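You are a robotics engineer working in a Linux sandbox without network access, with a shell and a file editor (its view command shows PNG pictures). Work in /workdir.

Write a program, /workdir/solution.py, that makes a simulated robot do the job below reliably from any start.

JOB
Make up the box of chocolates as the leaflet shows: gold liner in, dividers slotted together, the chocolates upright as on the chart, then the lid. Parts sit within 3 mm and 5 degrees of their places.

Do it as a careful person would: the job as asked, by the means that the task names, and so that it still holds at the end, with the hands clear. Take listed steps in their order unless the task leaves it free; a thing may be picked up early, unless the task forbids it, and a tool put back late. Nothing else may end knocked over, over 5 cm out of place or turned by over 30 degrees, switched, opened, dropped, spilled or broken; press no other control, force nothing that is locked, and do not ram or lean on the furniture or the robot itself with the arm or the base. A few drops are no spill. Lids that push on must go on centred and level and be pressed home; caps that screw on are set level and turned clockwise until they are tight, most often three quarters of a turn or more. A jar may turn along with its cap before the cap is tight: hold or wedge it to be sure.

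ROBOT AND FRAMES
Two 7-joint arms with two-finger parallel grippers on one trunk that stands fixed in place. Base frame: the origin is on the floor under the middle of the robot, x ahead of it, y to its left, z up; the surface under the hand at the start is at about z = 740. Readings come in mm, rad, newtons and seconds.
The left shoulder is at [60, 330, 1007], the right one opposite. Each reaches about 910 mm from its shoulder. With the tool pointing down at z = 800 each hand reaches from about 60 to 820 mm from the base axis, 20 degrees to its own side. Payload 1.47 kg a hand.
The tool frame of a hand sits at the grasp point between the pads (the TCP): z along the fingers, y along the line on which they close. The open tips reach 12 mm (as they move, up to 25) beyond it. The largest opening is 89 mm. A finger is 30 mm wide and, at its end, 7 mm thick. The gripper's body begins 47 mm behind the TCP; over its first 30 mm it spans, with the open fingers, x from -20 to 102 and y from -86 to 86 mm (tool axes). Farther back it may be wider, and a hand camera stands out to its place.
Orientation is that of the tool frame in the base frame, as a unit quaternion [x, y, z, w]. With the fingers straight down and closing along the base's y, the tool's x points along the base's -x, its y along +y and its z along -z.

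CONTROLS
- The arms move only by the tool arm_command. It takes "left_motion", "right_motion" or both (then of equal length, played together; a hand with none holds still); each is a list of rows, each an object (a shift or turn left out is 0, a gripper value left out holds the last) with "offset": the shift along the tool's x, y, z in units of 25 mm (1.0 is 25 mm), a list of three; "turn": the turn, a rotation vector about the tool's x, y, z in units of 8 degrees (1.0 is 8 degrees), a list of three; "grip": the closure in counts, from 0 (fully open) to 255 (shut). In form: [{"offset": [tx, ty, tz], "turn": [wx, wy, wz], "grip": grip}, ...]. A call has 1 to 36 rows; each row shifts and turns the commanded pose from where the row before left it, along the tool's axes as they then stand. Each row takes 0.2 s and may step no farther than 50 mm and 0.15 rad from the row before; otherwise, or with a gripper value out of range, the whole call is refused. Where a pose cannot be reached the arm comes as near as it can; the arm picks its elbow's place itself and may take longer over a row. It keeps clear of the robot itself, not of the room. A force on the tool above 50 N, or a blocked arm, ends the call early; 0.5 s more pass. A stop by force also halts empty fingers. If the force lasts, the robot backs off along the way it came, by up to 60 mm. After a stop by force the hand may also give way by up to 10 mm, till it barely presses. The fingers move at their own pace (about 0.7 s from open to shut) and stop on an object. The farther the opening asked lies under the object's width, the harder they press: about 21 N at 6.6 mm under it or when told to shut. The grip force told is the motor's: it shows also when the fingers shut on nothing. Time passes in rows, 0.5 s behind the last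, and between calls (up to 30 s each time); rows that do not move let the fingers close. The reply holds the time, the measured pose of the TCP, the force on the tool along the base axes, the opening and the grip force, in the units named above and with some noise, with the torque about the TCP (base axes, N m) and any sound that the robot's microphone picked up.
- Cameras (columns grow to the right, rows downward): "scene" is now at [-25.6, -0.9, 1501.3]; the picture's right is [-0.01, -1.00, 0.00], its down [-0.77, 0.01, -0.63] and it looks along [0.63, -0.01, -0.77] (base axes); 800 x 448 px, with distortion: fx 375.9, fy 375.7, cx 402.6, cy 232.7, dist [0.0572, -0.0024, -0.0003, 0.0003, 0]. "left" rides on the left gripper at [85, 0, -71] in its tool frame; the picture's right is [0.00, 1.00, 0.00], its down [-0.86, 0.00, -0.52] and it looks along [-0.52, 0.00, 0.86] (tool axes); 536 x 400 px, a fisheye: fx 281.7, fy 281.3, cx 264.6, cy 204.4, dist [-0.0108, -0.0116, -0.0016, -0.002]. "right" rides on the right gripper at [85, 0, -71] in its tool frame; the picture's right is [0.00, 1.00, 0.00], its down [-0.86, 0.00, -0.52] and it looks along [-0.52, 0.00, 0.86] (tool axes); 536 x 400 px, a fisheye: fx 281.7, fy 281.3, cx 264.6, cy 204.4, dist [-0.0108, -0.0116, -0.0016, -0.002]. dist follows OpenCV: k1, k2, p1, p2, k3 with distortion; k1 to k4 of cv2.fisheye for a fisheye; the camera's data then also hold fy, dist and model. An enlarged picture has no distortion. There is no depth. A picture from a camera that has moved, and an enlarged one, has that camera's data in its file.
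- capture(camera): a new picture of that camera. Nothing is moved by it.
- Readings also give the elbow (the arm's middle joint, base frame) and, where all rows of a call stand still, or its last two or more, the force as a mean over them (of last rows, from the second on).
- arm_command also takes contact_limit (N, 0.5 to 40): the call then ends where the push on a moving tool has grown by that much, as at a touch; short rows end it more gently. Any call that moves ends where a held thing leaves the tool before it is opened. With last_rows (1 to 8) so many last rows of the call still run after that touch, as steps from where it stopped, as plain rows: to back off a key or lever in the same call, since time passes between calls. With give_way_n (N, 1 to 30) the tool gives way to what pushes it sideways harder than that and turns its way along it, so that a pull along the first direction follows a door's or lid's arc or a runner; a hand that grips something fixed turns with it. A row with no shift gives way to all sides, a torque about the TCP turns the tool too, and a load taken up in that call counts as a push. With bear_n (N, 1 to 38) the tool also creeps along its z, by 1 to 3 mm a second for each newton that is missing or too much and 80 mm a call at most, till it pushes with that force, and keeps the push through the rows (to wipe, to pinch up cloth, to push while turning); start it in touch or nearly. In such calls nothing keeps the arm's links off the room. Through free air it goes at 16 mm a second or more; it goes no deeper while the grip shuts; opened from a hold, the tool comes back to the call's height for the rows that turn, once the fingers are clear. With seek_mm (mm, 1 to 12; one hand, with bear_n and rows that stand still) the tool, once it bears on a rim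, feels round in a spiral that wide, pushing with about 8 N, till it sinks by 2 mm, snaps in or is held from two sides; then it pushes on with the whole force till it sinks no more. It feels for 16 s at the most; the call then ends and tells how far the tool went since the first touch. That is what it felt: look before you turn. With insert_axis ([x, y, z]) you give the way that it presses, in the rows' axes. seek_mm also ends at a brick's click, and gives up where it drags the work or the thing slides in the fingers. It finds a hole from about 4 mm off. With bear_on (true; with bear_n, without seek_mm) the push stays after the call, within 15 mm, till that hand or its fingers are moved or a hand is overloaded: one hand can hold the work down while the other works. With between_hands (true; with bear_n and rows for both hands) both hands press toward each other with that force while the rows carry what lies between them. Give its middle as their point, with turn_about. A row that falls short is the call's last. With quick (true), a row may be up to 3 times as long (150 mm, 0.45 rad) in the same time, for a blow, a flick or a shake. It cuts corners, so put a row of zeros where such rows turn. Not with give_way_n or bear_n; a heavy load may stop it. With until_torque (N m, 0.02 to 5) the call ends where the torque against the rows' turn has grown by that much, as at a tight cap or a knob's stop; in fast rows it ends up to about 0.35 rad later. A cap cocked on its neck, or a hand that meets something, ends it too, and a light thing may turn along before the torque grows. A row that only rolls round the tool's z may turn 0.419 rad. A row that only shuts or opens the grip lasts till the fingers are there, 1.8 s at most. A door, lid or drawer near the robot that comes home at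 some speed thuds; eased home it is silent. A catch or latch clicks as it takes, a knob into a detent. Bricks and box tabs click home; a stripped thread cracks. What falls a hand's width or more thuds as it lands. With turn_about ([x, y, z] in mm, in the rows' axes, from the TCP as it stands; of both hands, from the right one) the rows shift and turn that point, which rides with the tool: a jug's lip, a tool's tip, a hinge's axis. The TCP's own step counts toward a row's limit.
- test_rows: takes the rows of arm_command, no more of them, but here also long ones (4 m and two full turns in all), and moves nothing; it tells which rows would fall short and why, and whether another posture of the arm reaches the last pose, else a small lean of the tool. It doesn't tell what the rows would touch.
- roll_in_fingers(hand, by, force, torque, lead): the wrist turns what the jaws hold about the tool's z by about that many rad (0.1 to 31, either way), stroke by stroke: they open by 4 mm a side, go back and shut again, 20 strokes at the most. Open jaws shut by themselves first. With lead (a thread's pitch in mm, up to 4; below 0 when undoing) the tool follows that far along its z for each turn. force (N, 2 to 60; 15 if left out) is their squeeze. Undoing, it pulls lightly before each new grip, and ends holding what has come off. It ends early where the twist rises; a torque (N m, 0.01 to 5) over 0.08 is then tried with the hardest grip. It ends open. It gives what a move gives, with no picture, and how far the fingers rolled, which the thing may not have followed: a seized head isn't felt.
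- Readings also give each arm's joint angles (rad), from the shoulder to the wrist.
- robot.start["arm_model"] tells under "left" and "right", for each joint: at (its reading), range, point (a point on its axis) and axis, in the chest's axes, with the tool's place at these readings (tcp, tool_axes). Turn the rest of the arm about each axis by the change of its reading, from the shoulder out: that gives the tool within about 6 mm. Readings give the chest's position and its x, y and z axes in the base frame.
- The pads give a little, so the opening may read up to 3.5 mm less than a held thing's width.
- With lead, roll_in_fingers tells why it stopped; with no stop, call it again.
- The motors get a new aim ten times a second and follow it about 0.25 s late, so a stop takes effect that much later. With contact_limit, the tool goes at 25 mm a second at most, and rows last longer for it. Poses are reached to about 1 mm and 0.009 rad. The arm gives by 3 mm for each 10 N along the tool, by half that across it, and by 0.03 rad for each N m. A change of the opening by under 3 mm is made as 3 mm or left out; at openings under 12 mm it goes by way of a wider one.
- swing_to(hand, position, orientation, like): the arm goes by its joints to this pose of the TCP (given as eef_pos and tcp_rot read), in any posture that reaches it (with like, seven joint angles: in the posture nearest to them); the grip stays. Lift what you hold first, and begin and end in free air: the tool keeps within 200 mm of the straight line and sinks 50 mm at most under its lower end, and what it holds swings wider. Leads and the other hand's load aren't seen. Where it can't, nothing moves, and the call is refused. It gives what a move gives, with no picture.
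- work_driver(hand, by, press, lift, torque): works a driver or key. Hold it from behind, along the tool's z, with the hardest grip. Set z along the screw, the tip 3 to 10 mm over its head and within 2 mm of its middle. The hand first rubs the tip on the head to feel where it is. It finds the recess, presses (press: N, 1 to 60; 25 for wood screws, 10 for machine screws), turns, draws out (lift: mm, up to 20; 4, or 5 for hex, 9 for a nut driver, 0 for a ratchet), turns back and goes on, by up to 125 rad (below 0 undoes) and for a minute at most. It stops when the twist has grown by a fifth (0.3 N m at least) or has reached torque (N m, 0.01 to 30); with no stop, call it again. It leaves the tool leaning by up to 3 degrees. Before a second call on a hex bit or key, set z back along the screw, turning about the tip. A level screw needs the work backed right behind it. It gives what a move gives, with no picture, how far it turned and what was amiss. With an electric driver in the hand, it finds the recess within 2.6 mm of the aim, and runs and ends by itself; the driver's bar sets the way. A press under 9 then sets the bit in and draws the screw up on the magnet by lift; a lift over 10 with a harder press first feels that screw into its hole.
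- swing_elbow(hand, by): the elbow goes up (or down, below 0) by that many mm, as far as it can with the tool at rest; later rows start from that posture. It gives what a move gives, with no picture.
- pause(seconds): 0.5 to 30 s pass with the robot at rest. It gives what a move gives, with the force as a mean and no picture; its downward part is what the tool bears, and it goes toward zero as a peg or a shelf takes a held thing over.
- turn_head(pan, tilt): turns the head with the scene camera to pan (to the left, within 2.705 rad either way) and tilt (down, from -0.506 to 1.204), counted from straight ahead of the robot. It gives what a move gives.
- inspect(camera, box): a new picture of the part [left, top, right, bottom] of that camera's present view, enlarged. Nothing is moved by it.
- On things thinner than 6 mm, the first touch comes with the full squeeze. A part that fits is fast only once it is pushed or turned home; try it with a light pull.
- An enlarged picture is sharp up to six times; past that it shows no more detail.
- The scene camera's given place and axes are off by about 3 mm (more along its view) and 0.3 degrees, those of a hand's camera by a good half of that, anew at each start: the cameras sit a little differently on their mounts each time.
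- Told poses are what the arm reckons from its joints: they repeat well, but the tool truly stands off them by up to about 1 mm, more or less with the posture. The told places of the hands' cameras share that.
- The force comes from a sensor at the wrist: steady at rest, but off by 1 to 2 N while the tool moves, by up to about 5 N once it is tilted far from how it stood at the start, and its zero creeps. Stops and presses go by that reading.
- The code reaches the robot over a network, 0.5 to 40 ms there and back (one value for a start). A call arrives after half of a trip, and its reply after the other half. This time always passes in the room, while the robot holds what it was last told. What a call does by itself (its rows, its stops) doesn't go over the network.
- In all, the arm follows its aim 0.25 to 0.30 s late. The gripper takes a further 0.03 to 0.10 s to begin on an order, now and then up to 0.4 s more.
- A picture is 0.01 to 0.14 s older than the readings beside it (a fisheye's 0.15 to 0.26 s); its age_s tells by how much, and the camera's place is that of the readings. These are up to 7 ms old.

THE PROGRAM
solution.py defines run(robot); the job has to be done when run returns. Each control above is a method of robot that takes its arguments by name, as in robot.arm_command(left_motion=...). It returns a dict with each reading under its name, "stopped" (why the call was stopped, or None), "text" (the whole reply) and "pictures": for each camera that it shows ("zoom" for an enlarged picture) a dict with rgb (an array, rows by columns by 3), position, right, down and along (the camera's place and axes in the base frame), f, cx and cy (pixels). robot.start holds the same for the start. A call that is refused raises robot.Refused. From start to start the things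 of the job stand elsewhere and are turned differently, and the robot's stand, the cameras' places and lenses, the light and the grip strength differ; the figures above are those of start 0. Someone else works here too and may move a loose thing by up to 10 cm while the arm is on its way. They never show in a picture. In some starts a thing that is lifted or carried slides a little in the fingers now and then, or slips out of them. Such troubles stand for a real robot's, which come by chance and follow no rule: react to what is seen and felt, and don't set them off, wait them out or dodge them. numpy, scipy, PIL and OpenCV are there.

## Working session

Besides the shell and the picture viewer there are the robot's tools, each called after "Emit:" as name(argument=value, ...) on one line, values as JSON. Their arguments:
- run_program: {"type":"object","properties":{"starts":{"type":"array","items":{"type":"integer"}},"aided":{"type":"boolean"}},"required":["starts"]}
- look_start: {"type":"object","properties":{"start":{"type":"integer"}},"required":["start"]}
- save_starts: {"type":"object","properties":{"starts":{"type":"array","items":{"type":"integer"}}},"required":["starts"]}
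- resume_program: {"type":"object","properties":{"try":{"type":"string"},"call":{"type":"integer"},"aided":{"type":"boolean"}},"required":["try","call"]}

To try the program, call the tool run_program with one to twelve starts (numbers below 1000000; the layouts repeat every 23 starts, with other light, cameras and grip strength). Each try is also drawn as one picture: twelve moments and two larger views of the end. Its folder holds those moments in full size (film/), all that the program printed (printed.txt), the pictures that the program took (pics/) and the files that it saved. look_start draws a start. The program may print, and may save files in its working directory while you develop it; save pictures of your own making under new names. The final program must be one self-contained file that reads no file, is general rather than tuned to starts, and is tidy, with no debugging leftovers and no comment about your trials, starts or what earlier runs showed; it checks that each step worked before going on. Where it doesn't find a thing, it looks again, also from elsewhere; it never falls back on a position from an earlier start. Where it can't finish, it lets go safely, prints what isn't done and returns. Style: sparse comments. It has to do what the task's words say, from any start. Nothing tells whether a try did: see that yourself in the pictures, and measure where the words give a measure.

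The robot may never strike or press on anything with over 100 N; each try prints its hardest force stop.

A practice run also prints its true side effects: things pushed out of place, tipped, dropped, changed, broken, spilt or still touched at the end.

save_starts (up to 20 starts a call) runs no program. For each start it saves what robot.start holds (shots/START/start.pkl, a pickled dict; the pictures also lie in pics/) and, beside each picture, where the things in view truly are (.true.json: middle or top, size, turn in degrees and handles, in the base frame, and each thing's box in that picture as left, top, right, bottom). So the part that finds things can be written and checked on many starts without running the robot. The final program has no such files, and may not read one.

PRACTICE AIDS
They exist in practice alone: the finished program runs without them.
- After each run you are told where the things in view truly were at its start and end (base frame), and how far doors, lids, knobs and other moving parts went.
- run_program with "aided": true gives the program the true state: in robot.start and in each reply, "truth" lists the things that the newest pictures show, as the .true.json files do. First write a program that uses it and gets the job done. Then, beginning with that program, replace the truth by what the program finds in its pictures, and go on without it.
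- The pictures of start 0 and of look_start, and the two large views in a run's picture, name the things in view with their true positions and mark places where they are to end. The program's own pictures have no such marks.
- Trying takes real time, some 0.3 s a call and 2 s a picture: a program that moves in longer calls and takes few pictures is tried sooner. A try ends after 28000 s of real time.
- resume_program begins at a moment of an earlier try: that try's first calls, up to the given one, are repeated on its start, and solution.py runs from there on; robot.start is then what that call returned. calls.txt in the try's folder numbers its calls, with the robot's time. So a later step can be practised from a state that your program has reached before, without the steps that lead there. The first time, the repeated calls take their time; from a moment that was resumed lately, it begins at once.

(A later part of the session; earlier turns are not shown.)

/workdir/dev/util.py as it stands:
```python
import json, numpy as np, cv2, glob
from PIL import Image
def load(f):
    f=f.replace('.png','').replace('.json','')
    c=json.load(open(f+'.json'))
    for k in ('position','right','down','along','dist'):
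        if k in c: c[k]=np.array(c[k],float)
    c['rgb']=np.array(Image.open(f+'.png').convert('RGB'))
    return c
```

```bash
cd /workdir && ls && cat mk.sh && wc -l src/*.py dev/*.py
```

```text
dev
mk.sh
pics
runs
shots
solution.py
src
start0
#!/bin/bash
cd /workdir; cat src/*.py dev/hook.py "$@" > solution.py; python3 -c "import ast;ast.parse(open('solution.py').read())"
  155 src/a_geom.py
  180 src/b_fit.py
   27 src/b_parts.py
  156 src/b_sweet.py
  135 src/c_arm.py
   17 dev/a1.py
   39 dev/a10.py
   14 dev/a11.py
   17 dev/a12.py
    6 dev/a13.py
   26 dev/a14.py
   23 dev/a15.py
   14 dev/a16.py
   18 dev/a17.py
    8 dev/a18.py
    7 dev/a19.py
   34 dev/a2.py
   10 dev/a20.py
   15 dev/a21.py
   21 dev/a22.py
    6 dev/a23.py
    9 dev/a24.py
   14 dev/a25.py
   13 dev/a3.py
   21 dev/a4.py
    8 dev/a5.py
    9 dev/a6.py
   10 dev/a7.py
    7 dev/a8.py
   10 dev/a9.py
   64 dev/base.py
   20 dev/base2.py
   24 dev/draw.py
   27 dev/e1.py
   56 dev/e10.py
   11 dev/e11.py
   31 dev/e12.py
   14 dev/e2.py
   54 dev/e3.py
   43 dev/e4.py
   34 dev/e5.py
   26 dev/e6.py
   15 dev/e7.py
   24 dev/e8.py
   21 dev/e9.py
   35 dev/hook.py
   13 dev/kin.py
   17 dev/lib.py
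    9 dev/mont.py
   10 dev/tt.py
   16 dev/tt2.py
    9 dev/util.py
 1602 total
```

```bash
cd /workdir && cat src/a_geom.py src/b_fit.py src/b_parts.py
```

```text
"""Makes up the box of chocolates: liner, dividers, chocolates as on the chart, lid."""
import cv2
import numpy as np
from scipy import ndimage, optimize
from scipy.spatial.transform import Rotation

HANDS = ('left', 'right')
X, Y, Z = np.eye(3)
RANDOM = np.random.default_rng(1)


class Trouble(Exception):
    """A step that did not come off."""


# ---------------------------------------------------------------- geometry

def unit(v):
    v = np.asarray(v, float)
    return v / np.maximum(np.linalg.norm(v, axis=-1, keepdims=True), 1e-12)


def pose(p=(0, 0, 0), turn=(0, 0, 0)):
    """A 4 x 4 pose from a place and a rotation vector or matrix."""
    T = np.eye(4)
    turn = np.array(turn, float)
    T[:3, :3] = turn if turn.ndim == 2 else cv2.Rodrigues(turn)[0]
    T[:3, 3] = p
    return T


def inv(T):
    return pose(-T[:3, :3].T @ T[:3, 3], T[:3, :3].T)


def apply(T, points):
    return np.asarray(points, float) @ T[:3, :3].T + T[:3, 3]


def shifted(T, by):
    return pose(by) @ T


def turned(T, turn, about):
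    return pose(about, turn) @ pose(-np.asarray(about, float)) @ T


def rotvec(T):
    return Rotation.from_matrix(T[:3, :3]).as_rotvec()


def gap(A, B):
    """Distance (mm) and angle (rad) between two poses."""
    return np.linalg.norm(A[:3, 3] - B[:3, 3]), np.linalg.norm(rotvec(inv(A) @ B))


def yaw_of(T):
    return np.arctan2(T[1, 0], T[0, 0])


def angle(a, b):
    return np.arccos(np.clip(unit(a) @ unit(b), -1, 1))


def heading(yaw):
    return np.array([np.cos(yaw), np.sin(yaw), 0.0])


def corners(lo, hi):
    return np.array([[x, y, z] for x in (lo[0], hi[0]) for y in (lo[1], hi[1]) for z in (lo[2], hi[2])], float)


HALF_TURN = pose(turn=np.pi * Z)
DOWN = pose(turn=np.pi * Y)


# ---------------------------------------------------------------- shapes

class Shape:
    """Blocks (low and high corner) that make up a thing, and the edges that show on it."""

    def __init__(self, blocks, edges=(), colour=None, piece=12.0):
        self.blocks = np.array(blocks, float)
        self.lo, self.hi = self.blocks[:, 0].min(0), self.blocks[:, 1].max(0)
        self.corners = corners(self.lo, self.hi)
        self.colour = colour
        points, along, line = [], [], []
        for index, (a, b) in enumerate(np.array(edges, float).reshape(-1, 2, 3)):
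            count = max(1, round(np.linalg.norm(b - a) / piece))
            for i in range(count):
                points.append(a + np.outer((i + np.linspace(0.14, 0.86, 8)) / count, b - a))
                along.append(unit(b - a))
                line.append(index)
        self.points, self.along, self.line = np.array(points), np.array(along), np.array(line)

    def hit(self, T, origin, rays, grow=0.0):
        """How far along each ray the thing begins."""
        o = apply(inv(T), origin)
        d = (rays @ T[:3, :3])[..., None, :]
        d = np.where(abs(d) < 1e-9, 1e-9, d)
        a, b = (self.blocks[:, 0] - grow - o) / d, (self.blocks[:, 1] + grow - o) / d
        near, far = np.minimum(a, b).max(-1), np.maximum(a, b).min(-1)
        return np.where((near < far) & (near > 0), near, np.inf).min(-1)

    def distance(self, T, points):
        p = apply(inv(T), points)[..., None, :]
        d = np.maximum(self.blocks[:, 0] - p, p - self.blocks[:, 1])
        return (np.linalg.norm(np.maximum(d, 0), axis=-1) + np.minimum(d.max(-1), 0)).min(-1)


def ring(a, b, z):
    c = [(-a, -b, z), (a, -b, z), (a, b, z), (-a, b, z)]
    return [(c[i], c[(i + 1) % 4]) for i in range(4)]


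def tray(length, width, height, wall, floor):
    a, b = length / 2, width / 2
    blocks = [((-a, -b, 0), (a, b, floor)),
              ((-a, -b, 0), (a, wall - b, height)), ((-a, b - wall, 0), (a, b, height)),
              ((-a, -b, 0), (wall - a, b, height)), ((a - wall, -b, 0), (a, b, height))]
    return blocks, (ring(a, b, height) + ring(a - wall, b - wall, height)
                    + ring(a, b, 0) + ring(a - wall, b - wall, floor))


def slab(lo, hi):
    c = corners(lo, hi)
    return [(lo, hi)], [(c[i], c[i | k]) for i in range(8) for k in (1, 2, 4) if not i & k]


def tip_reach(opening):
    """How far the finger tips lie beyond the TCP."""
    return np.sqrt(55 ** 2 - (opening / 2 - 9.2) ** 2) - 29.5


def gripper(opening):
    w, t = opening / 2, tip_reach(opening)
    blocks = [((-22, -52, -80), (22, 52, -46)), ((-40, -46, -150), (40, 46, -66))]
    for s in (-1, 1):
        for x, y0, y1, z0, z1 in ((16, w, w + 7, t - 45, t), (14, w, w + 13, t - 45, t - 17),
                                  (19, w + 2, w + 22, t - 60, t - 36), (19, w / 2 + 2, w / 2 + 48, -60, t - 48)):
            blocks.append(((-x, min(s * y0, s * y1), z0), (x, max(s * y0, s * y1), z1)))
    return Shape(blocks)


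def finger_tips(opening):
    """The fingers' ends with the edges that make their outline in the hand's camera."""
    w, t = opening / 2, tip_reach(opening)
    blocks, edges = [], []
    for s in (-1, 1):
        for x0, x1, y0, y1, z in ((-14.6, 15, w, w + 2, t - 2.7), (-15, 15.8, w + 2, w + 7, t - 3.8)):
            blocks.append(((x0, min(s * y0, s * y1), t - 45), (x1, max(s * y0, s * y1), z)))
        edges += [((12, s * w, t - 2.7), (-12, s * w, t - 2.7)), ((-14.6, s * w, t - 5.7), (-14.6, s * w, t - 35)),
                  ((15.8, s * (w + 7), t - 5), (15.8, s * (w + 7), t - 16)),
                  ((15.8, s * (w + 2.8), t - 3.8), (15.8, s * (w + 6.4), t - 3.8))]
    return Shape(blocks, edges, colour=(-0.33, -0.33, -0.33), piece=5.0)


# ---------------------------------------------------------------- pictures

def lens(cam, local):
    """Pixels of points given in the camera's axes, with the lens's distortion."""
    x, y, z = np.moveaxis(local, -1, 0)
    k = cam['dist']
    if cam['model'] == 'fisheye':
        r = np.maximum(np.hypot(x, y), 1e-9)
        t = np.arctan2(r, z)
        g = t * (1 + k[0] * t ** 2 + k[1] * t ** 4 + k[2] * t ** 6 + k[3] * t ** 8) / r
    else:
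        r2 = (x * x + y * y) / z ** 2
        g = (1 + k[0] * r2 + k[1] * r2 ** 2) / z
    return np.stack([cam['f'] * g * x + cam['cx'], cam['fy'] * g * y + cam['cy']], -1)


def camera_pose(cam):
    u, _, v = np.linalg.svd(np.stack([cam['right'], cam['down'], cam['along']], 1))
    return pose(cam['position'], u @ v)


class View:
    """An enlarged (undistorted) picture; tool and opening are those of the hand that took it."""

    def __init__(self, picture, fix=np.eye(4), tool=None, opening=None):
        self.rgb = picture['rgb'].astype(np.float32)
        self.f, self.centre = picture['f'], np.array([picture['cx'], picture['cy']])
        self.T = camera_pose(picture) @ fix
        self.place = self.T[:3, 3]
        self.size = np.array(self.rgb.shape[1::-1])
        self.tool, self.opening = tool, opening

    def local(self, points):
        return (np.asarray(points, float) - self.place) @ self.T[:3, :3]

    def project(self, points):
        p = self.local(points)
        return self.f * p[..., :2] / np.maximum(p[..., 2:], 1.0) + self.centre

    def rays(self, uv):
        d = (np.asarray(uv, float) - self.centre) / self.f
        return np.concatenate([d, np.ones_like(d[..., :1])], -1) @ self.T[:3, :3].T

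    def at_height(self, uv, z):
        d = self.rays(uv)
        return self.place + d * (z - self.place[2]) / d[..., 2:]

    def inside(self, uv, margin=3):
        return ((uv > margin) & (uv < self.size - 1 - margin)).all(-1)

    def hidden(self, points, grow=2.0):
        """Which points the hand's own fingers cover."""
        if self.tool is None:
            return np.zeros(np.shape(points)[:-1], bool)
        return gripper(self.opening).hit(self.tool, self.place, points - self.place, grow) < 1

    def sample(self, uv, image=None):
        image = self.rgb if image is None else image
        grid = np.asarray(uv, np.float32).reshape(-1, uv.shape[-2], 2)
        out = cv2.remap(image, grid, None, cv2.INTER_LINEAR, borderMode=cv2.BORDER_REPLICATE)
        return out.reshape(uv.shape[:-1] + image.shape[2:])


def tint(rgb, colour):
    """How strongly a colour tends to that of a material; the light's colour only adds a constant."""
    return np.log(rgb + 12) @ np.array(colour, np.float32)


# ---------------------------------------------------------------- fitting a shape's edges to pictures

class Edges:
    """The contrast across each visible piece of a shape's edges, and how a change of pose moves the piece."""

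    def __init__(self, view, shape, T, others, reach, tinted):
        points = apply(T, shape.points)
        uv = view.project(points)
        rays = points - view.place
        seen = view.inside(uv) & (shape.hit(T, view.place, rays, -0.12) > 0.999) & ~view.hidden(points, 1.0 + reach / 3)
        for other, place, margin in others:
            seen &= other.hit(place, view.place, rays, margin) > 0.999
        run = uv[:, -1] - uv[:, 0]
        keep = (seen.sum(1) >= 5) & (np.linalg.norm(run, axis=1) > 2)
        self.count = int(keep.sum())
        if not self.count:
            return
        uv, seen, self.line = uv[keep], seen[keep], shape.line[keep]
        normal = unit(run[keep] @ [[0, 1], [-1, 0]])
        self.mid = (shape.points[keep] * seen[..., None]).sum(1) / seen.sum(1)[:, None]
        mid = apply(T, self.mid)
        self.uv, self.normal = view.project(mid), normal
        slope = np.stack([((view.project(mid + 0.01 * d) - self.uv) * normal).sum(1) for d in T[:3, :3].T], 1) / 0.01
        self.scale = np.linalg.norm(slope, axis=1)
        slope /= self.scale[:, None]
        self.jacobian = np.hstack([slope, np.cross(self.mid, slope)])
        self.step = reach / 30
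        offsets = np.arange(-30, 31) * self.step
        across = uv[:, :, None] + (self.scale[:, None] * offsets)[:, None, :, None] * normal[:, None, None]
        pixel = 1 / np.median(self.scale)
        blur = max(0.6, 0.7 * self.step / pixel)
        profile = view.sample(across, cv2.GaussianBlur(view.rgb, (0, 0), blur))
        profile = (profile * seen[..., None, None]).sum(1) / seen.sum(1)[:, None, None]
        width = 2.5 * np.hypot(blur, 0.7) / (self.scale[:, None] * self.step)
        self.contrast = np.linalg.norm(np.gradient(profile, axis=1), axis=2) * width / (profile.mean((1, 2))[:, None] + 30)
        self.score = self.contrast / (self.contrast + 0.2)
        sides = [np.isfinite(shape.hit(T, view.place, view.rays(self.uv + s * normal * self.scale[:, None])))
                 for s in (-0.3, 0.3)]
        self.outline = sides[1].astype(int) - sides[0]
        if tinted:
            rise = np.gradient(tint(profile, shape.colour), axis=1) * width * self.outline[:, None]
            self.score = np.where(self.outline[:, None] != 0, 2.5 * rise / (abs(rise) + 0.3), 0.6 * self.score)

    def total(self, changes):
        at = np.clip(changes @ self.jacobian.T / self.step + 30, 0, 59.999)
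        low, rows = at.astype(int), np.arange(self.count)
        return (self.score[rows, low] * (1 + low - at) + self.score[rows, low + 1] * (at - low)).sum(1)

    def nearest(self, spread):
        """Offset (mm) and strength of the picture's edge beside each piece."""
        c = self.contrast
        peak = (c[:, 1:-1] > c[:, :-2]) & (c[:, 1:-1] >= c[:, 2:])
        weight = peak * c[:, 1:-1] * np.exp(-0.5 * (np.arange(-29, 30) * self.step / spread) ** 2)
        i, rows = weight.argmax(1) + 1, np.arange(self.count)
        a, b, d = c[rows, i - 1], c[rows, i], c[rows, i + 1]
        offset = (i - 30 + np.clip(0.5 * (a - d) / np.minimum(a - 2 * b + d, -1e-9), -1, 1)) * self.step
        return offset, np.where(weight.max(1) > 0, b / (b + 0.15), 0)


def search(total, spread, rounds=4, count=1500):
    """The change of pose that scores best, from ever tighter samples round the best so far."""
    mean, shape = np.zeros(len(spread)), np.diag(spread)
    best = mean[None]
    for _ in range(rounds):
        tries = np.vstack([best, mean + RANDOM.normal(size=(count, len(spread))) @ shape])
        value = total(tries) - 0.25 * ((tries / spread) ** 2).sum(1)
        best = tries[np.argsort(-value)[:25]]
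        mean = best[:3].mean(0)
        shape = 1.2 * np.linalg.cholesky(np.cov(best.T) + np.diag((0.03 * spread) ** 2)).T
    return best[0]


def fit(views, shape, T, spread, others=()):
    """Fits a shape's pose. spread: how unsure its place (mm) and turn (rad) are, along its own axes.
    Returns the pose and the share of its edges that the pictures bear out."""
    spread = np.array(spread, float)
    lever = np.linalg.norm(shape.hi - shape.lo) / 2
    start, loose = T, spread

    def edges(reach, tinted):
        found = [Edges(view, shape, T, others, reach, tinted) for view in views]
        return [e for e in found if e.count]

    while True:
        size = max(loose[:3].max(), loose[3:].max() * lever)
        found = edges(max(3.5 * size, 2.0), shape.colour is not None and size > 0.6)
        if sum(e.count for e in found) < 4:
            return start, 0.0
        change = search(lambda tries: sum(e.total(tries) for e in found), loose)
        T = T @ pose(change[:3], change[3:])
        if size < 0.6:
            break
        loose = np.minimum(loose, 0.42 * size * np.repeat([1, 1 / lever], 3))
    for near in (0.45, 0.3, 0.3):
        found = edges(1.5, False)
        if not found:
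            return start, 0.0
        jacobian = np.vstack([e.jacobian for e in found])
        noise = np.concatenate([np.maximum(0.12, 0.4 / e.scale) for e in found])
        offset, strength = np.hstack([e.nearest(np.maximum(near, 1 / np.median(e.scale))) for e in found])
        moved = inv(start) @ T
        moved = np.concatenate([moved[:3, 3], rotvec(moved)])
        change = np.zeros(6)
        for _ in range(5):
            miss = (offset - jacobian @ change) / noise
            weight = strength / (1 + miss ** 2 / 2) ** 2 / noise ** 2 / 2
            change = np.linalg.solve((jacobian.T * weight) @ jacobian + np.diag(spread ** -2),
                                     jacobian.T @ (weight * offset) - moved / spread ** 2)
        T = T @ pose(change[:3], change[3:])
    return T, float(np.mean((abs(miss) < 3) & (strength > 0.3)))


# ---------------------------------------------------------------- the parts

RED, GOLD, PINK = (1, -1, 0), (0.5, 0.5, -1), (0.6, -1, 0.4)


def long_divider():
    blocks, edges = [((-82.5, -1, 0), (82.5, 1, 9))], ring(82.5, 1, 0)
    edges += [((x, y, 0), (x, y, 18)) for x in (-82.5, 82.5) for y in (-1, 1)]
    for a, b in ((-82.5, -45), (-39, -3), (3, 39), (45, 82.5)):
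        blocks.append(((a, -1, 9), (b, 1, 18)))
        edges += [(np.add(p, (a + b) / 2 * X), np.add(q, (a + b) / 2 * X)) for p, q in ring((b - a) / 2, 1, 18)]
    return Shape(blocks, edges)


def lid():
    blocks, edges = slab((-90, -68.75, 0), (90, 68.75, 21))
    for s in (-1, 1):
        for side in (-7, 7):
            edges += [((s * 35, side, 21.1), (s * 88, side, 21.1)), ((side, s * 12, 21.1), (side, s * 67, 21.1))]
    return Shape(blocks + [((-31, -9.5, 21), (31, 9.5, 39))], edges, RED)


BOX = Shape(*tray(178, 135.8, 13.8, 2.76, 3.6), RED)
LINER = Shape(*tray(170, 128, 20.7, 1.72, 2.1), GOLD)
LONG, SHORT, LID = long_divider(), Shape(*slab((-61.5, -1, 0), (61.5, 1, 18)), PINK), lid()
```

```bash
cd /workdir && cat src/b_sweet.py src/c_arm.py dev/hook.py dev/lib.py
```

```text
# ---------------------------------------------------------------- the pose and kind of a chocolate

# Colours as (log red/green, log green/blue, log brightness beside its surroundings), with their spreads.
DOMES = {'raspberry': ((1.05, 0.03, 0.0), (0.25, 0.16, 0.45)), 'white': ((0.12, 0.24, 0.2), (0.1, 0.13, 0.28)),
         'green tea': ((-0.1, 0.75, -0.1), (0.12, 0.18, 0.45)), 'dark': ((0.32, 0.26, -0.65), (0.14, 0.14, 0.33)),
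         'gold foil': ((0.3, 1.0, 0.0), (0.12, 0.22, 0.5)), 'strawberry': ((0.52, -0.08, 0.1), (0.14, 0.14, 0.4))}
DECORATED = {'raspberry': 0.1, 'white': 0.0, 'green tea': 0.0, 'dark': 0.25, 'gold foil': 0.05, 'strawberry': 0.25}
CREAM, CUP = ((0.13, 0.2, 0.15), (0.14, 0.18, 0.4)), ((0.24, 0.26, -0.85), (0.14, 0.16, 0.33))
KINDS = list(DOMES)
ARC = np.linspace(0, np.pi / 2, 8)
PROFILE = np.vstack([[(11.5, -10.5), (13.7, 1.1)], np.stack([12.8 * np.cos(ARC), 2.5 + 7.8 * np.sin(ARC)], 1)])
HEIGHT, RADIUS = 21.0, 13.5
PRE, FAINT, WD, WR, WB = 1.6, 0.03, 0.6, 0.4, 0.2


def hues(rgb):
    light = np.log(rgb + 12)
    return np.stack([light[..., 0] - light[..., 1], light[..., 1] - light[..., 2], light.max(-1)], -1)


def likeness(colours, middle, spread):
    return np.exp(-0.5 * (((colours - np.float32(middle)) / np.float32(spread)) ** 2).sum(-1))


def surface():
    """Rings (radius, height, normal, area, part) on a chocolate: part 0 is the cup, 1 the dome."""
    rings = [(r, -10.5, 0, -1, 0.6 * r * 3.8, 0) for r in (2.0, 5.7, 9.4)]
    rings += [(11.4 + 2.2 * s, 12 * s - 10.5, 0.98, -0.18, 49, 0) for s in (0.17, 0.5, 0.83)]
    for a in np.radians([9, 27, 45, 63, 81]):
        n = np.array([8 * np.cos(a), 12.7 * np.sin(a)])
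        rings.append((12.7 * np.cos(a), 2.5 + 8 * np.sin(a), *unit(n), 4 * np.cos(a) * np.linalg.norm(n), 1))
    turn = np.arange(14) * np.pi / 7
    r, z, nr, nz, area, part = np.repeat(np.array(rings), 14, axis=0).T
    turn = np.tile(turn, len(rings)) + z + r
    return (np.stack([r * np.cos(turn), r * np.sin(turn), z], 1),
            np.stack([nr * np.cos(turn), nr * np.sin(turn), nz], 1), area, part == 1)


class Patch:
    """The part of a picture round a chocolate, seen straight on, with its edges and colours."""
    PIXEL, SIZE = 0.4, 140
    POINTS, NORMALS, AREAS, ON_DOME = surface()

    def __init__(self, view, centre):
        self.place, self.depth = view.place, np.linalg.norm(centre - view.place)
        along = unit(centre - view.place)
        right = unit(np.cross(view.T[:3, 1], along))
        self.axes = np.stack([right, np.cross(along, right), along], 1)
        grid = (np.arange(self.SIZE) - (self.SIZE - 1) / 2) * self.PIXEL
        points = centre + grid[None, :, None] * right + grid[:, None, None] * self.axes[:, 1]
        uv = view.project(points)
        scale = view.f / self.depth
        rgb = view.sample(uv, cv2.GaussianBlur(view.rgb, (0, 0), max(0.5, 0.25 * scale)))
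        seen = view.inside(uv, 0) & ~np.kron(view.hidden(points[1::4, 1::4], 1.0), np.ones((4, 4), bool))
        self.colours = hues(rgb)
        around = seen & (abs(np.hypot(grid[:, None], grid) - 19) < 3)
        self.colours[..., 2] -= np.median(self.colours[around, 2]) if around.any() else 5.0
        gy, gx = np.gradient(cv2.GaussianBlur(np.log(rgb + 12), (0, 0), PRE), axis=(0, 1))
        faint = FAINT * min(1.0, 0.3 * scale + 0.2)
        weight = seen / ((gx * gx + gy * gy).sum(-1) + faint ** 2)
        self.lines = np.float32(np.stack([(gx * gx - gy * gy).sum(-1), 2 * (gx * gy).sum(-1)], -1) * weight[..., None])
        cream = likeness(self.colours, *CREAM)
        fits = [likeness(self.colours, *CUP)]
        fits += [np.maximum(likeness(self.colours, *DOMES[k]), 1.6 * DECORATED[k] * cream) * (1 - DECORATED[k] / 2)
                 for k in KINDS]
        self.fits = np.float32(np.where(seen[..., None], np.log(np.stack(fits, -1) + 0.03), -1.5))
        self.blur(1.0)

    def blur(self, mm):
        size = mm / self.PIXEL
        self.edge_map = cv2.GaussianBlur(self.lines, (0, 0), size) * np.hypot(1, 1.6 * mm)
        self.fit_maps = [cv2.GaussianBlur(self.fits[..., i:i + 4], (0, 0), max(size, 1.5)) for i in (0, 4)]

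    def pick(self, image, points):
        uv = np.float32(points[..., :2] / points[..., 2:] * (self.depth / self.PIXEL) + (self.SIZE - 1) / 2)
        return cv2.remap(image, uv, None, cv2.INTER_LINEAR, borderMode=cv2.BORDER_REPLICATE)

    def along(self, points, seen=True):
        """Length of a closed line that lies on edges of the picture, and its whole length."""
        step = np.roll(points[..., :2], -1, 1) - points[..., :2]
        length = np.linalg.norm(step, axis=-1) + 1e-6
        lines = self.pick(self.edge_map, (points + np.roll(points, -1, 1)) / 2)
        on = ((step[..., 1] ** 2 - step[..., 0] ** 2) * lines[..., 0] - 2 * step[..., 0] * step[..., 1] * lines[..., 1])
        return (on / length * seen).sum(1), (length * seen).sum(1)

    def score(self, centres, axes):
        """For each pose: how well the outline lies on edges, and how well the colours suit each kind."""
        c, a = ((centres - self.place) @ self.axes)[:, None], (axes @ self.axes)[:, None]
        sight = unit(c)
        turn = np.arange(32) * np.pi / 16
        n = np.stack([np.cos(turn), np.sin(turn), 0 * turn], 1)
        n = unit(n - sight * ((n * sight).sum(-1, keepdims=True) + RADIUS / self.depth))
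        s = (n * a).sum(-1, keepdims=True)
        r, z = np.moveaxis(PROFILE[(np.sqrt(np.maximum(1 - s * s, 0)) * PROFILE[:, 0] + s * PROFILE[:, 1]).argmax(-1)], -1, 0)
        on, length = self.along(c + r[..., None] * unit(n - s * a) + z[..., None] * a)
        u = unit(np.cross(a, [0.31, 0.57, 0.76]))
        frame = np.concatenate([u, np.cross(a, u), a], 1)
        out = np.stack([np.cos(turn), np.sin(turn), 0 * turn], 1) @ frame
        near = np.clip(-3 * (out * sight).sum(-1), 0, 1)
        from_above = np.clip(0.5 - 3 * (a * sight).sum(-1), 0, 1)
        rim = self.along(c + 13.2 * out + 1.3 * a, near)[0]
        base = self.along(c + 11.5 * out - 10.5 * a, near * (1 - from_above))[0]
        dome = (12.8 ** 2 * (n - s * a) + 7.8 ** 2 * s * a) / np.sqrt(12.8 ** 2 * (1 - s * s) + (7.8 * s) ** 2)
        dome = self.along(c + 2.5 * a + dome, from_above * np.clip(1.5 + 5 * s[..., 0], 0, 1) * np.clip(2 - 3 * s[..., 0], 0, 1))[0]
        points = c + self.POINTS @ frame
        weight = np.maximum(-((self.NORMALS @ frame) * unit(points)).sum(-1), 0) * self.AREAS
        fits = np.concatenate([self.pick(image, points) for image in self.fit_maps], -1)
        colour = (weight[..., None] * np.where(self.ON_DOME[:, None], fits[..., 1:], fits[..., :1])).sum(1)
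        return (on + WR * rim + WD * dome + WB * base) / length, colour / weight.sum(1)[:, None], (weight * self.ON_DOME).sum(1) / weight.sum(1)


class Chocolate:
    def __init__(self, centre, axis=Z, kind=None, quality=0.0):
        self.centre, self.axis, self.kind, self.quality = np.array(centre, float), np.array(axis, float), kind, quality

    @property
    def tilt(self):
        return angle(self.axis, Z)


def fit_chocolate(views, centre, spread, axis=None, lean=0.2, count=900):
    """Fits a chocolate near centre (spread: mm along x, y, z); with no axis given it may lie any way."""
    patches = [Patch(view, centre) for view in views]
    spread = np.array(spread, float)

    def value(centres, axes):
        edge, colour, dome = (np.mean(v, 0) for v in zip(*[p.score(centres, axes) for p in patches]))
        prior = 0.01 * (((centres - centre) / spread) ** 2).sum(1)
        if axis is not None:
            prior += 0.02 * (1 - axes @ axis) / lean ** 2
        return edge + 0.35 * colour.max(1) - prior, edge, colour, dome

    centres = centre + RANDOM.normal(size=(2 * count, 3)) * spread
    if axis is None:
        axes = unit(RANDOM.normal(size=centres.shape) + 3 * Z * (RANDOM.random((2 * count, 1)) < 0.3))
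    else:
        axes = unit(axis + lean * RANDOM.normal(size=centres.shape))
    for blur, keep in ((1.5, 60), (1.1, 40), (0.8, 25), (0.5, 15), (0.35, 10), (0.3, 6), (0.3, 1)):
        for patch in patches:
            patch.blur(blur)
        values, edge, colour, dome = value(centres, axes)
        best = np.argsort(-values)[:keep]
        if keep == 1:
            break
        parents = np.concatenate([best, RANDOM.choice(best, count)])
        noise = RANDOM.normal(size=(2, len(parents), 3)) * RANDOM.random((len(parents), 1)) * blur
        noise[:, :keep] = 0
        centres = centres[parents] + noise[0] * np.minimum(spread, [1.5, 1.5, 2.5])
        axes = unit(axes[parents] + noise[1] * min(lean, 0.25) * 1.5)
    i = best[0]
    kind = KINDS[colour[i].argmax()] if dome[i] > 0.3 else None
    found = Chocolate(centres[i], axes[i], kind, edge[i] + 0.35 * colour[i].max())
    found.edge, found.colour = edge[i], colour[i]
    return found


# ---------------------------------------------------------------- arms

def tool_down(p, yaw):
    """Fingers straight down, with the tool's x (the camera's side) along that heading."""
    return pose(p, (yaw + np.pi) * Z) @ DOWN


def row(shift=(0, 0, 0), turn=(0, 0, 0)):
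    return {'offset': (np.asarray(shift) / 25).tolist(), 'turn': (np.degrees(turn) / 8).tolist()}


class Arm:
    def __init__(self, robot, side):
        start = robot.start
        self.robot, self.side, self.sign = robot, side, 1 if side == 'left' else -1
        self.shoulder = (np.array(start['chest position'])
                         + np.array(start['arm_model'][side]['point'][0]) @ np.array(start['chest axes']))
        self.camera = start['pictures'][side]
        self.read(start)
        self.mount, self.fix = inv(self.tool) @ camera_pose(self.camera), np.eye(4)

    def read(self, reply):
        self.tool = pose(reply[self.side + '_eef_pos'], Rotation.from_quat(reply[self.side + '_tcp_rot']).as_matrix())
        self.opening = reply[self.side + '_gripper_width']
        self.squeeze = reply[self.side + '_finger_force']
        self.force = np.array(reply[self.side + '_contact_force'])
        self.wrist = self.sign * reply[self.side + '_joint angles'][6]

    def outward(self, p):
        return np.arctan2(p[1] - self.shoulder[1], p[0] - self.shoulder[0])

    def stretch(self, T):
        """Distance from shoulder to wrist that a tool pose needs; the arm is straight at 649 mm."""
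        d = T[:3, 3] - 247 * T[:3, 2] - self.shoulder
        along = d @ T[:3, 2]
        return np.hypot(along, np.linalg.norm(d - along * T[:3, 2]) - 76)

    def split(self, T):
        """Place, lean and twist of a tool pose. The twist is 0 with the camera outward and can't pass +-pi."""
        lean = unit(np.cross(-Z, T[:3, 2])) * angle(-Z, T[:3, 2])
        twist = yaw_of(pose(turn=-lean) @ T) - self.outward(T[:3, 3])
        return np.concatenate([T[:3, 3], lean, [(twist + np.pi) % (2 * np.pi) - np.pi]])

    def join(self, v):
        return turned(tool_down(v[:3], self.outward(v) + v[6]), v[3:6], v[:3])

    def reaches(self, T):
        return 260 < self.stretch(T) < 636 and abs(self.split(T)[6]) < 2.8

    def path(self, start, goal, twist, step):
        """Poses from start to goal, a row apart, that keep the wrist within its range."""
        a, b = self.split(start), self.split(goal)
        a[6] += 2 * np.pi * round((twist - a[6]) / (2 * np.pi))
        distance, turn = gap(start, goal)
        spin = rotvec(inv(start) @ goal)

        def at(share):
            T = self.join(a + (b - a) * share)
            return pose(T[:3, 3], (start @ pose(turn=spin * share))[:3, :3]) if turn < 0.5 and distance < 150 else T

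        shares = np.linspace(0, 1, 21)
        poses = [at(share) for share in shares]
        rows = np.cumsum([0] + [max(np.divide(gap(A, B), (step, 0.125))) + 1e-6 for A, B in zip(poses, poses[1:])])
        return [at(share) for share in np.interp(np.linspace(0, rows[-1], int(rows[-1]) + 2)[1:], rows, shares)]

    def rows(self, goals, step):
        poses, twist = [self.tool], self.wrist
        for goal in goals:
            poses += self.path(poses[-1], goal, twist, step)
            twist = self.split(goal)[6]
        changes = [inv(A) @ B for A, B in zip(poses, poses[1:])]
        return [row(change[:3, 3], rotvec(change)) for change in changes]

    def play(self, rows, **limits):
        """Runs the rows; returns why they were stopped, if they were."""
        for i in range(0, len(rows), 36):
            reply = self.robot.arm_command(**{self.side + '_motion': rows[i:i + 36]}, **limits)
            self.read(reply)
            if reply['stopped']:
                return reply['stopped']
        return None

    def go(self, *goals, step=40.0, **limits):
        return self.play(self.rows(goals, step) + [row(), row()], **limits)

    def trim(self, goal, near=0.6, level=0.007, tries=12):
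        """Makes up a small error. A move ends up to half a step (1 mm, half a degree) off along each
        axis, by chance; so the axes that are still off are moved aside and back till they come right."""
        limits = np.broadcast_to(near, 3).tolist() + np.broadcast_to(level, 3).tolist()
        for count in range(tries):
            miss = np.concatenate([goal[:3, 3] - self.tool[:3, 3], rotvec(goal @ inv(self.tool))])
            off = abs(miss) > limits
            if not off.any():
                return True
            aside = off * np.array([1.7, 1.7, 1.7, 0.014, 0.014, 0.014]) * (abs(miss) < 2 * np.array([1, 1, 1, 0.009, 0.009, 0.009]))
            steps = np.array([aside, off * miss * (0.5 if count else 1) - aside]).reshape(2, 2, 3) @ self.tool[:3, :3]
            if self.play([row(*steps[0]), row(), row(*steps[1]), row()]):
                break
        return False

    def feel(self, way, far, force=2.5):
        """Moves along way till it touches; returns whether it did."""
        count = int(np.ceil(far / 2))
        return self.play([row(way @ self.tool[:3, :3] * far / count)] * count, contact_limit=force) is not None

    def grip(self, opening):
        self.play([{'grip': int(np.clip(round((89.3 - opening) / 0.352), 0, 255))}, row()])

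    def calibrate(self):
        """Finds how the camera really sits, from the outline of the finger tips."""
        shifts = []
        for opening in (89, 30):
            self.grip(opening)
            shape = finger_tips(self.opening)
            view = self.look(apply(self.tool, corners(shape.lo + [-4, -4, 18], shape.hi + 4)))
            tool, view.tool = view.tool, None
            seen, quality = fit([view], shape, tool, [1.8, 1.8, 1.8, 3e-4, 3e-4, 3e-4])
            if quality > 0.7:
                shifts.append((tool[:3, 3] - seen[:3, 3]) @ view.T[:3, :3])
        if shifts:
            self.fix = self.fix @ pose(np.mean(shifts, 0))
        return bool(shifts)

    def look(self, points):
        """An enlarged picture of these points from where the hand is."""
        uv = lens(self.camera, apply(inv(self.tool @ self.mount), points))
        centre = np.array([self.camera['cx'], self.camera['cy']])
        first, last = np.maximum(centre - [170, 190], 0), centre + [170, 110]
        lo = np.clip(np.floor(uv.min(0)), first, last - 20)
        hi = np.clip(np.ceil(uv.max(0)), lo + 20, last)
        picture = self.robot.inspect(camera=self.side, box=[int(v) for v in (*lo, *hi)])['pictures']['zoom']
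        self.tool = camera_pose(picture) @ inv(self.mount)
        return View(picture, self.fix, self.tool, self.opening)


# ======== dev hooks
import sys, pickle, time
np.set_printoptions(precision=2, suppress=True, linewidth=220)
_read = Arm.read
def _r(self, reply):
    _read(self, reply); self.reply = reply
Arm.read = _r
VIEWS = []
def keep(name, obj):
    pickle.dump(obj, open(name + '.pkl', 'wb'))
def vdump(v):
    return dict(rgb=v.rgb.astype(np.uint8), f=v.f, centre=v.centre, T=v.T, tool=v.tool, opening=v.opening)
def show(T):
    return '%s %s' % (np.round(T[:3, 3], 2), np.round(np.degrees(rotvec(T)), 2))
import json, glob, os
def truth():
    layout = int(os.getcwd().split('start')[-1].split('_')[0].split('/')[0]) % 23
    seen = {}
    for f in glob.glob(f'/workdir/shots/{layout}/pics/*.true.json'):
        for t in json.load(open(f))['things']: seen[(t['name'], tuple(t['centre']))] = t
    return [seen[k] for k in sorted(seen)]
def boot(robot):
    sys.stdout = open('log.txt', 'w', buffering=1)
    arms = {h: Arm(robot, h) for h in HANDS}
    for a in arms.values():
        print(a.calibrate(), a.fix[:3, 3])
        a.go(a.join(np.array([300, 520 * a.sign, 1000, 0, 0, 0, 0])))
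        print(a.reply[a.side + '_joint angles'])
        a.read(robot.swing_elbow(hand=a.side, by=200))
        print(a.reply[a.side + '_joint angles'])
    return arms
def cube(c, s):
    return corners(np.array(c) - np.array(s) / 2, np.array(c) + np.array(s) / 2)
import sys; sys.path.insert(0,'/workdir/dev')
import glob,types,time,pickle,json,os
from util import *; from draw import *
S=types.ModuleType('S'); exec(compile(''.join(open(f).read() for f in sorted(glob.glob('/workdir/src/*.py'))),'S','exec'),S.__dict__)
np.set_printoptions(precision=2,suppress=True,linewidth=220)
def vload(d):
    v=S.View.__new__(S.View); v.__dict__.update(d); v.rgb=d['rgb'].astype(np.float32); v.place=v.T[:3,3]; v.size=np.array(v.rgb.shape[1::-1]); return v
def data(run,name='data'):
    return pickle.load(open(glob.glob(f'/workdir/runs/{run}*/{name}.pkl')[0],'rb'))
def show(T):
    return '%s %s' % (np.round(T[:3, 3], 2), np.round(np.degrees(S.rotvec(T)), 2))
def truth(layout):
    seen={}
    for f in glob.glob(f'/workdir/shots/{layout%23}/pics/*.true.json'):
        for t in json.load(open(f))['things']: seen[(t['name'],tuple(t['centre']))]=t
    return [seen[k] for k in sorted(seen)]
RUNS=sorted(glob.glob('/workdir/runs/01[123]*/data.pkl'),key=lambda f:int(f.split('start')[1].split('/')[0])%23)
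```

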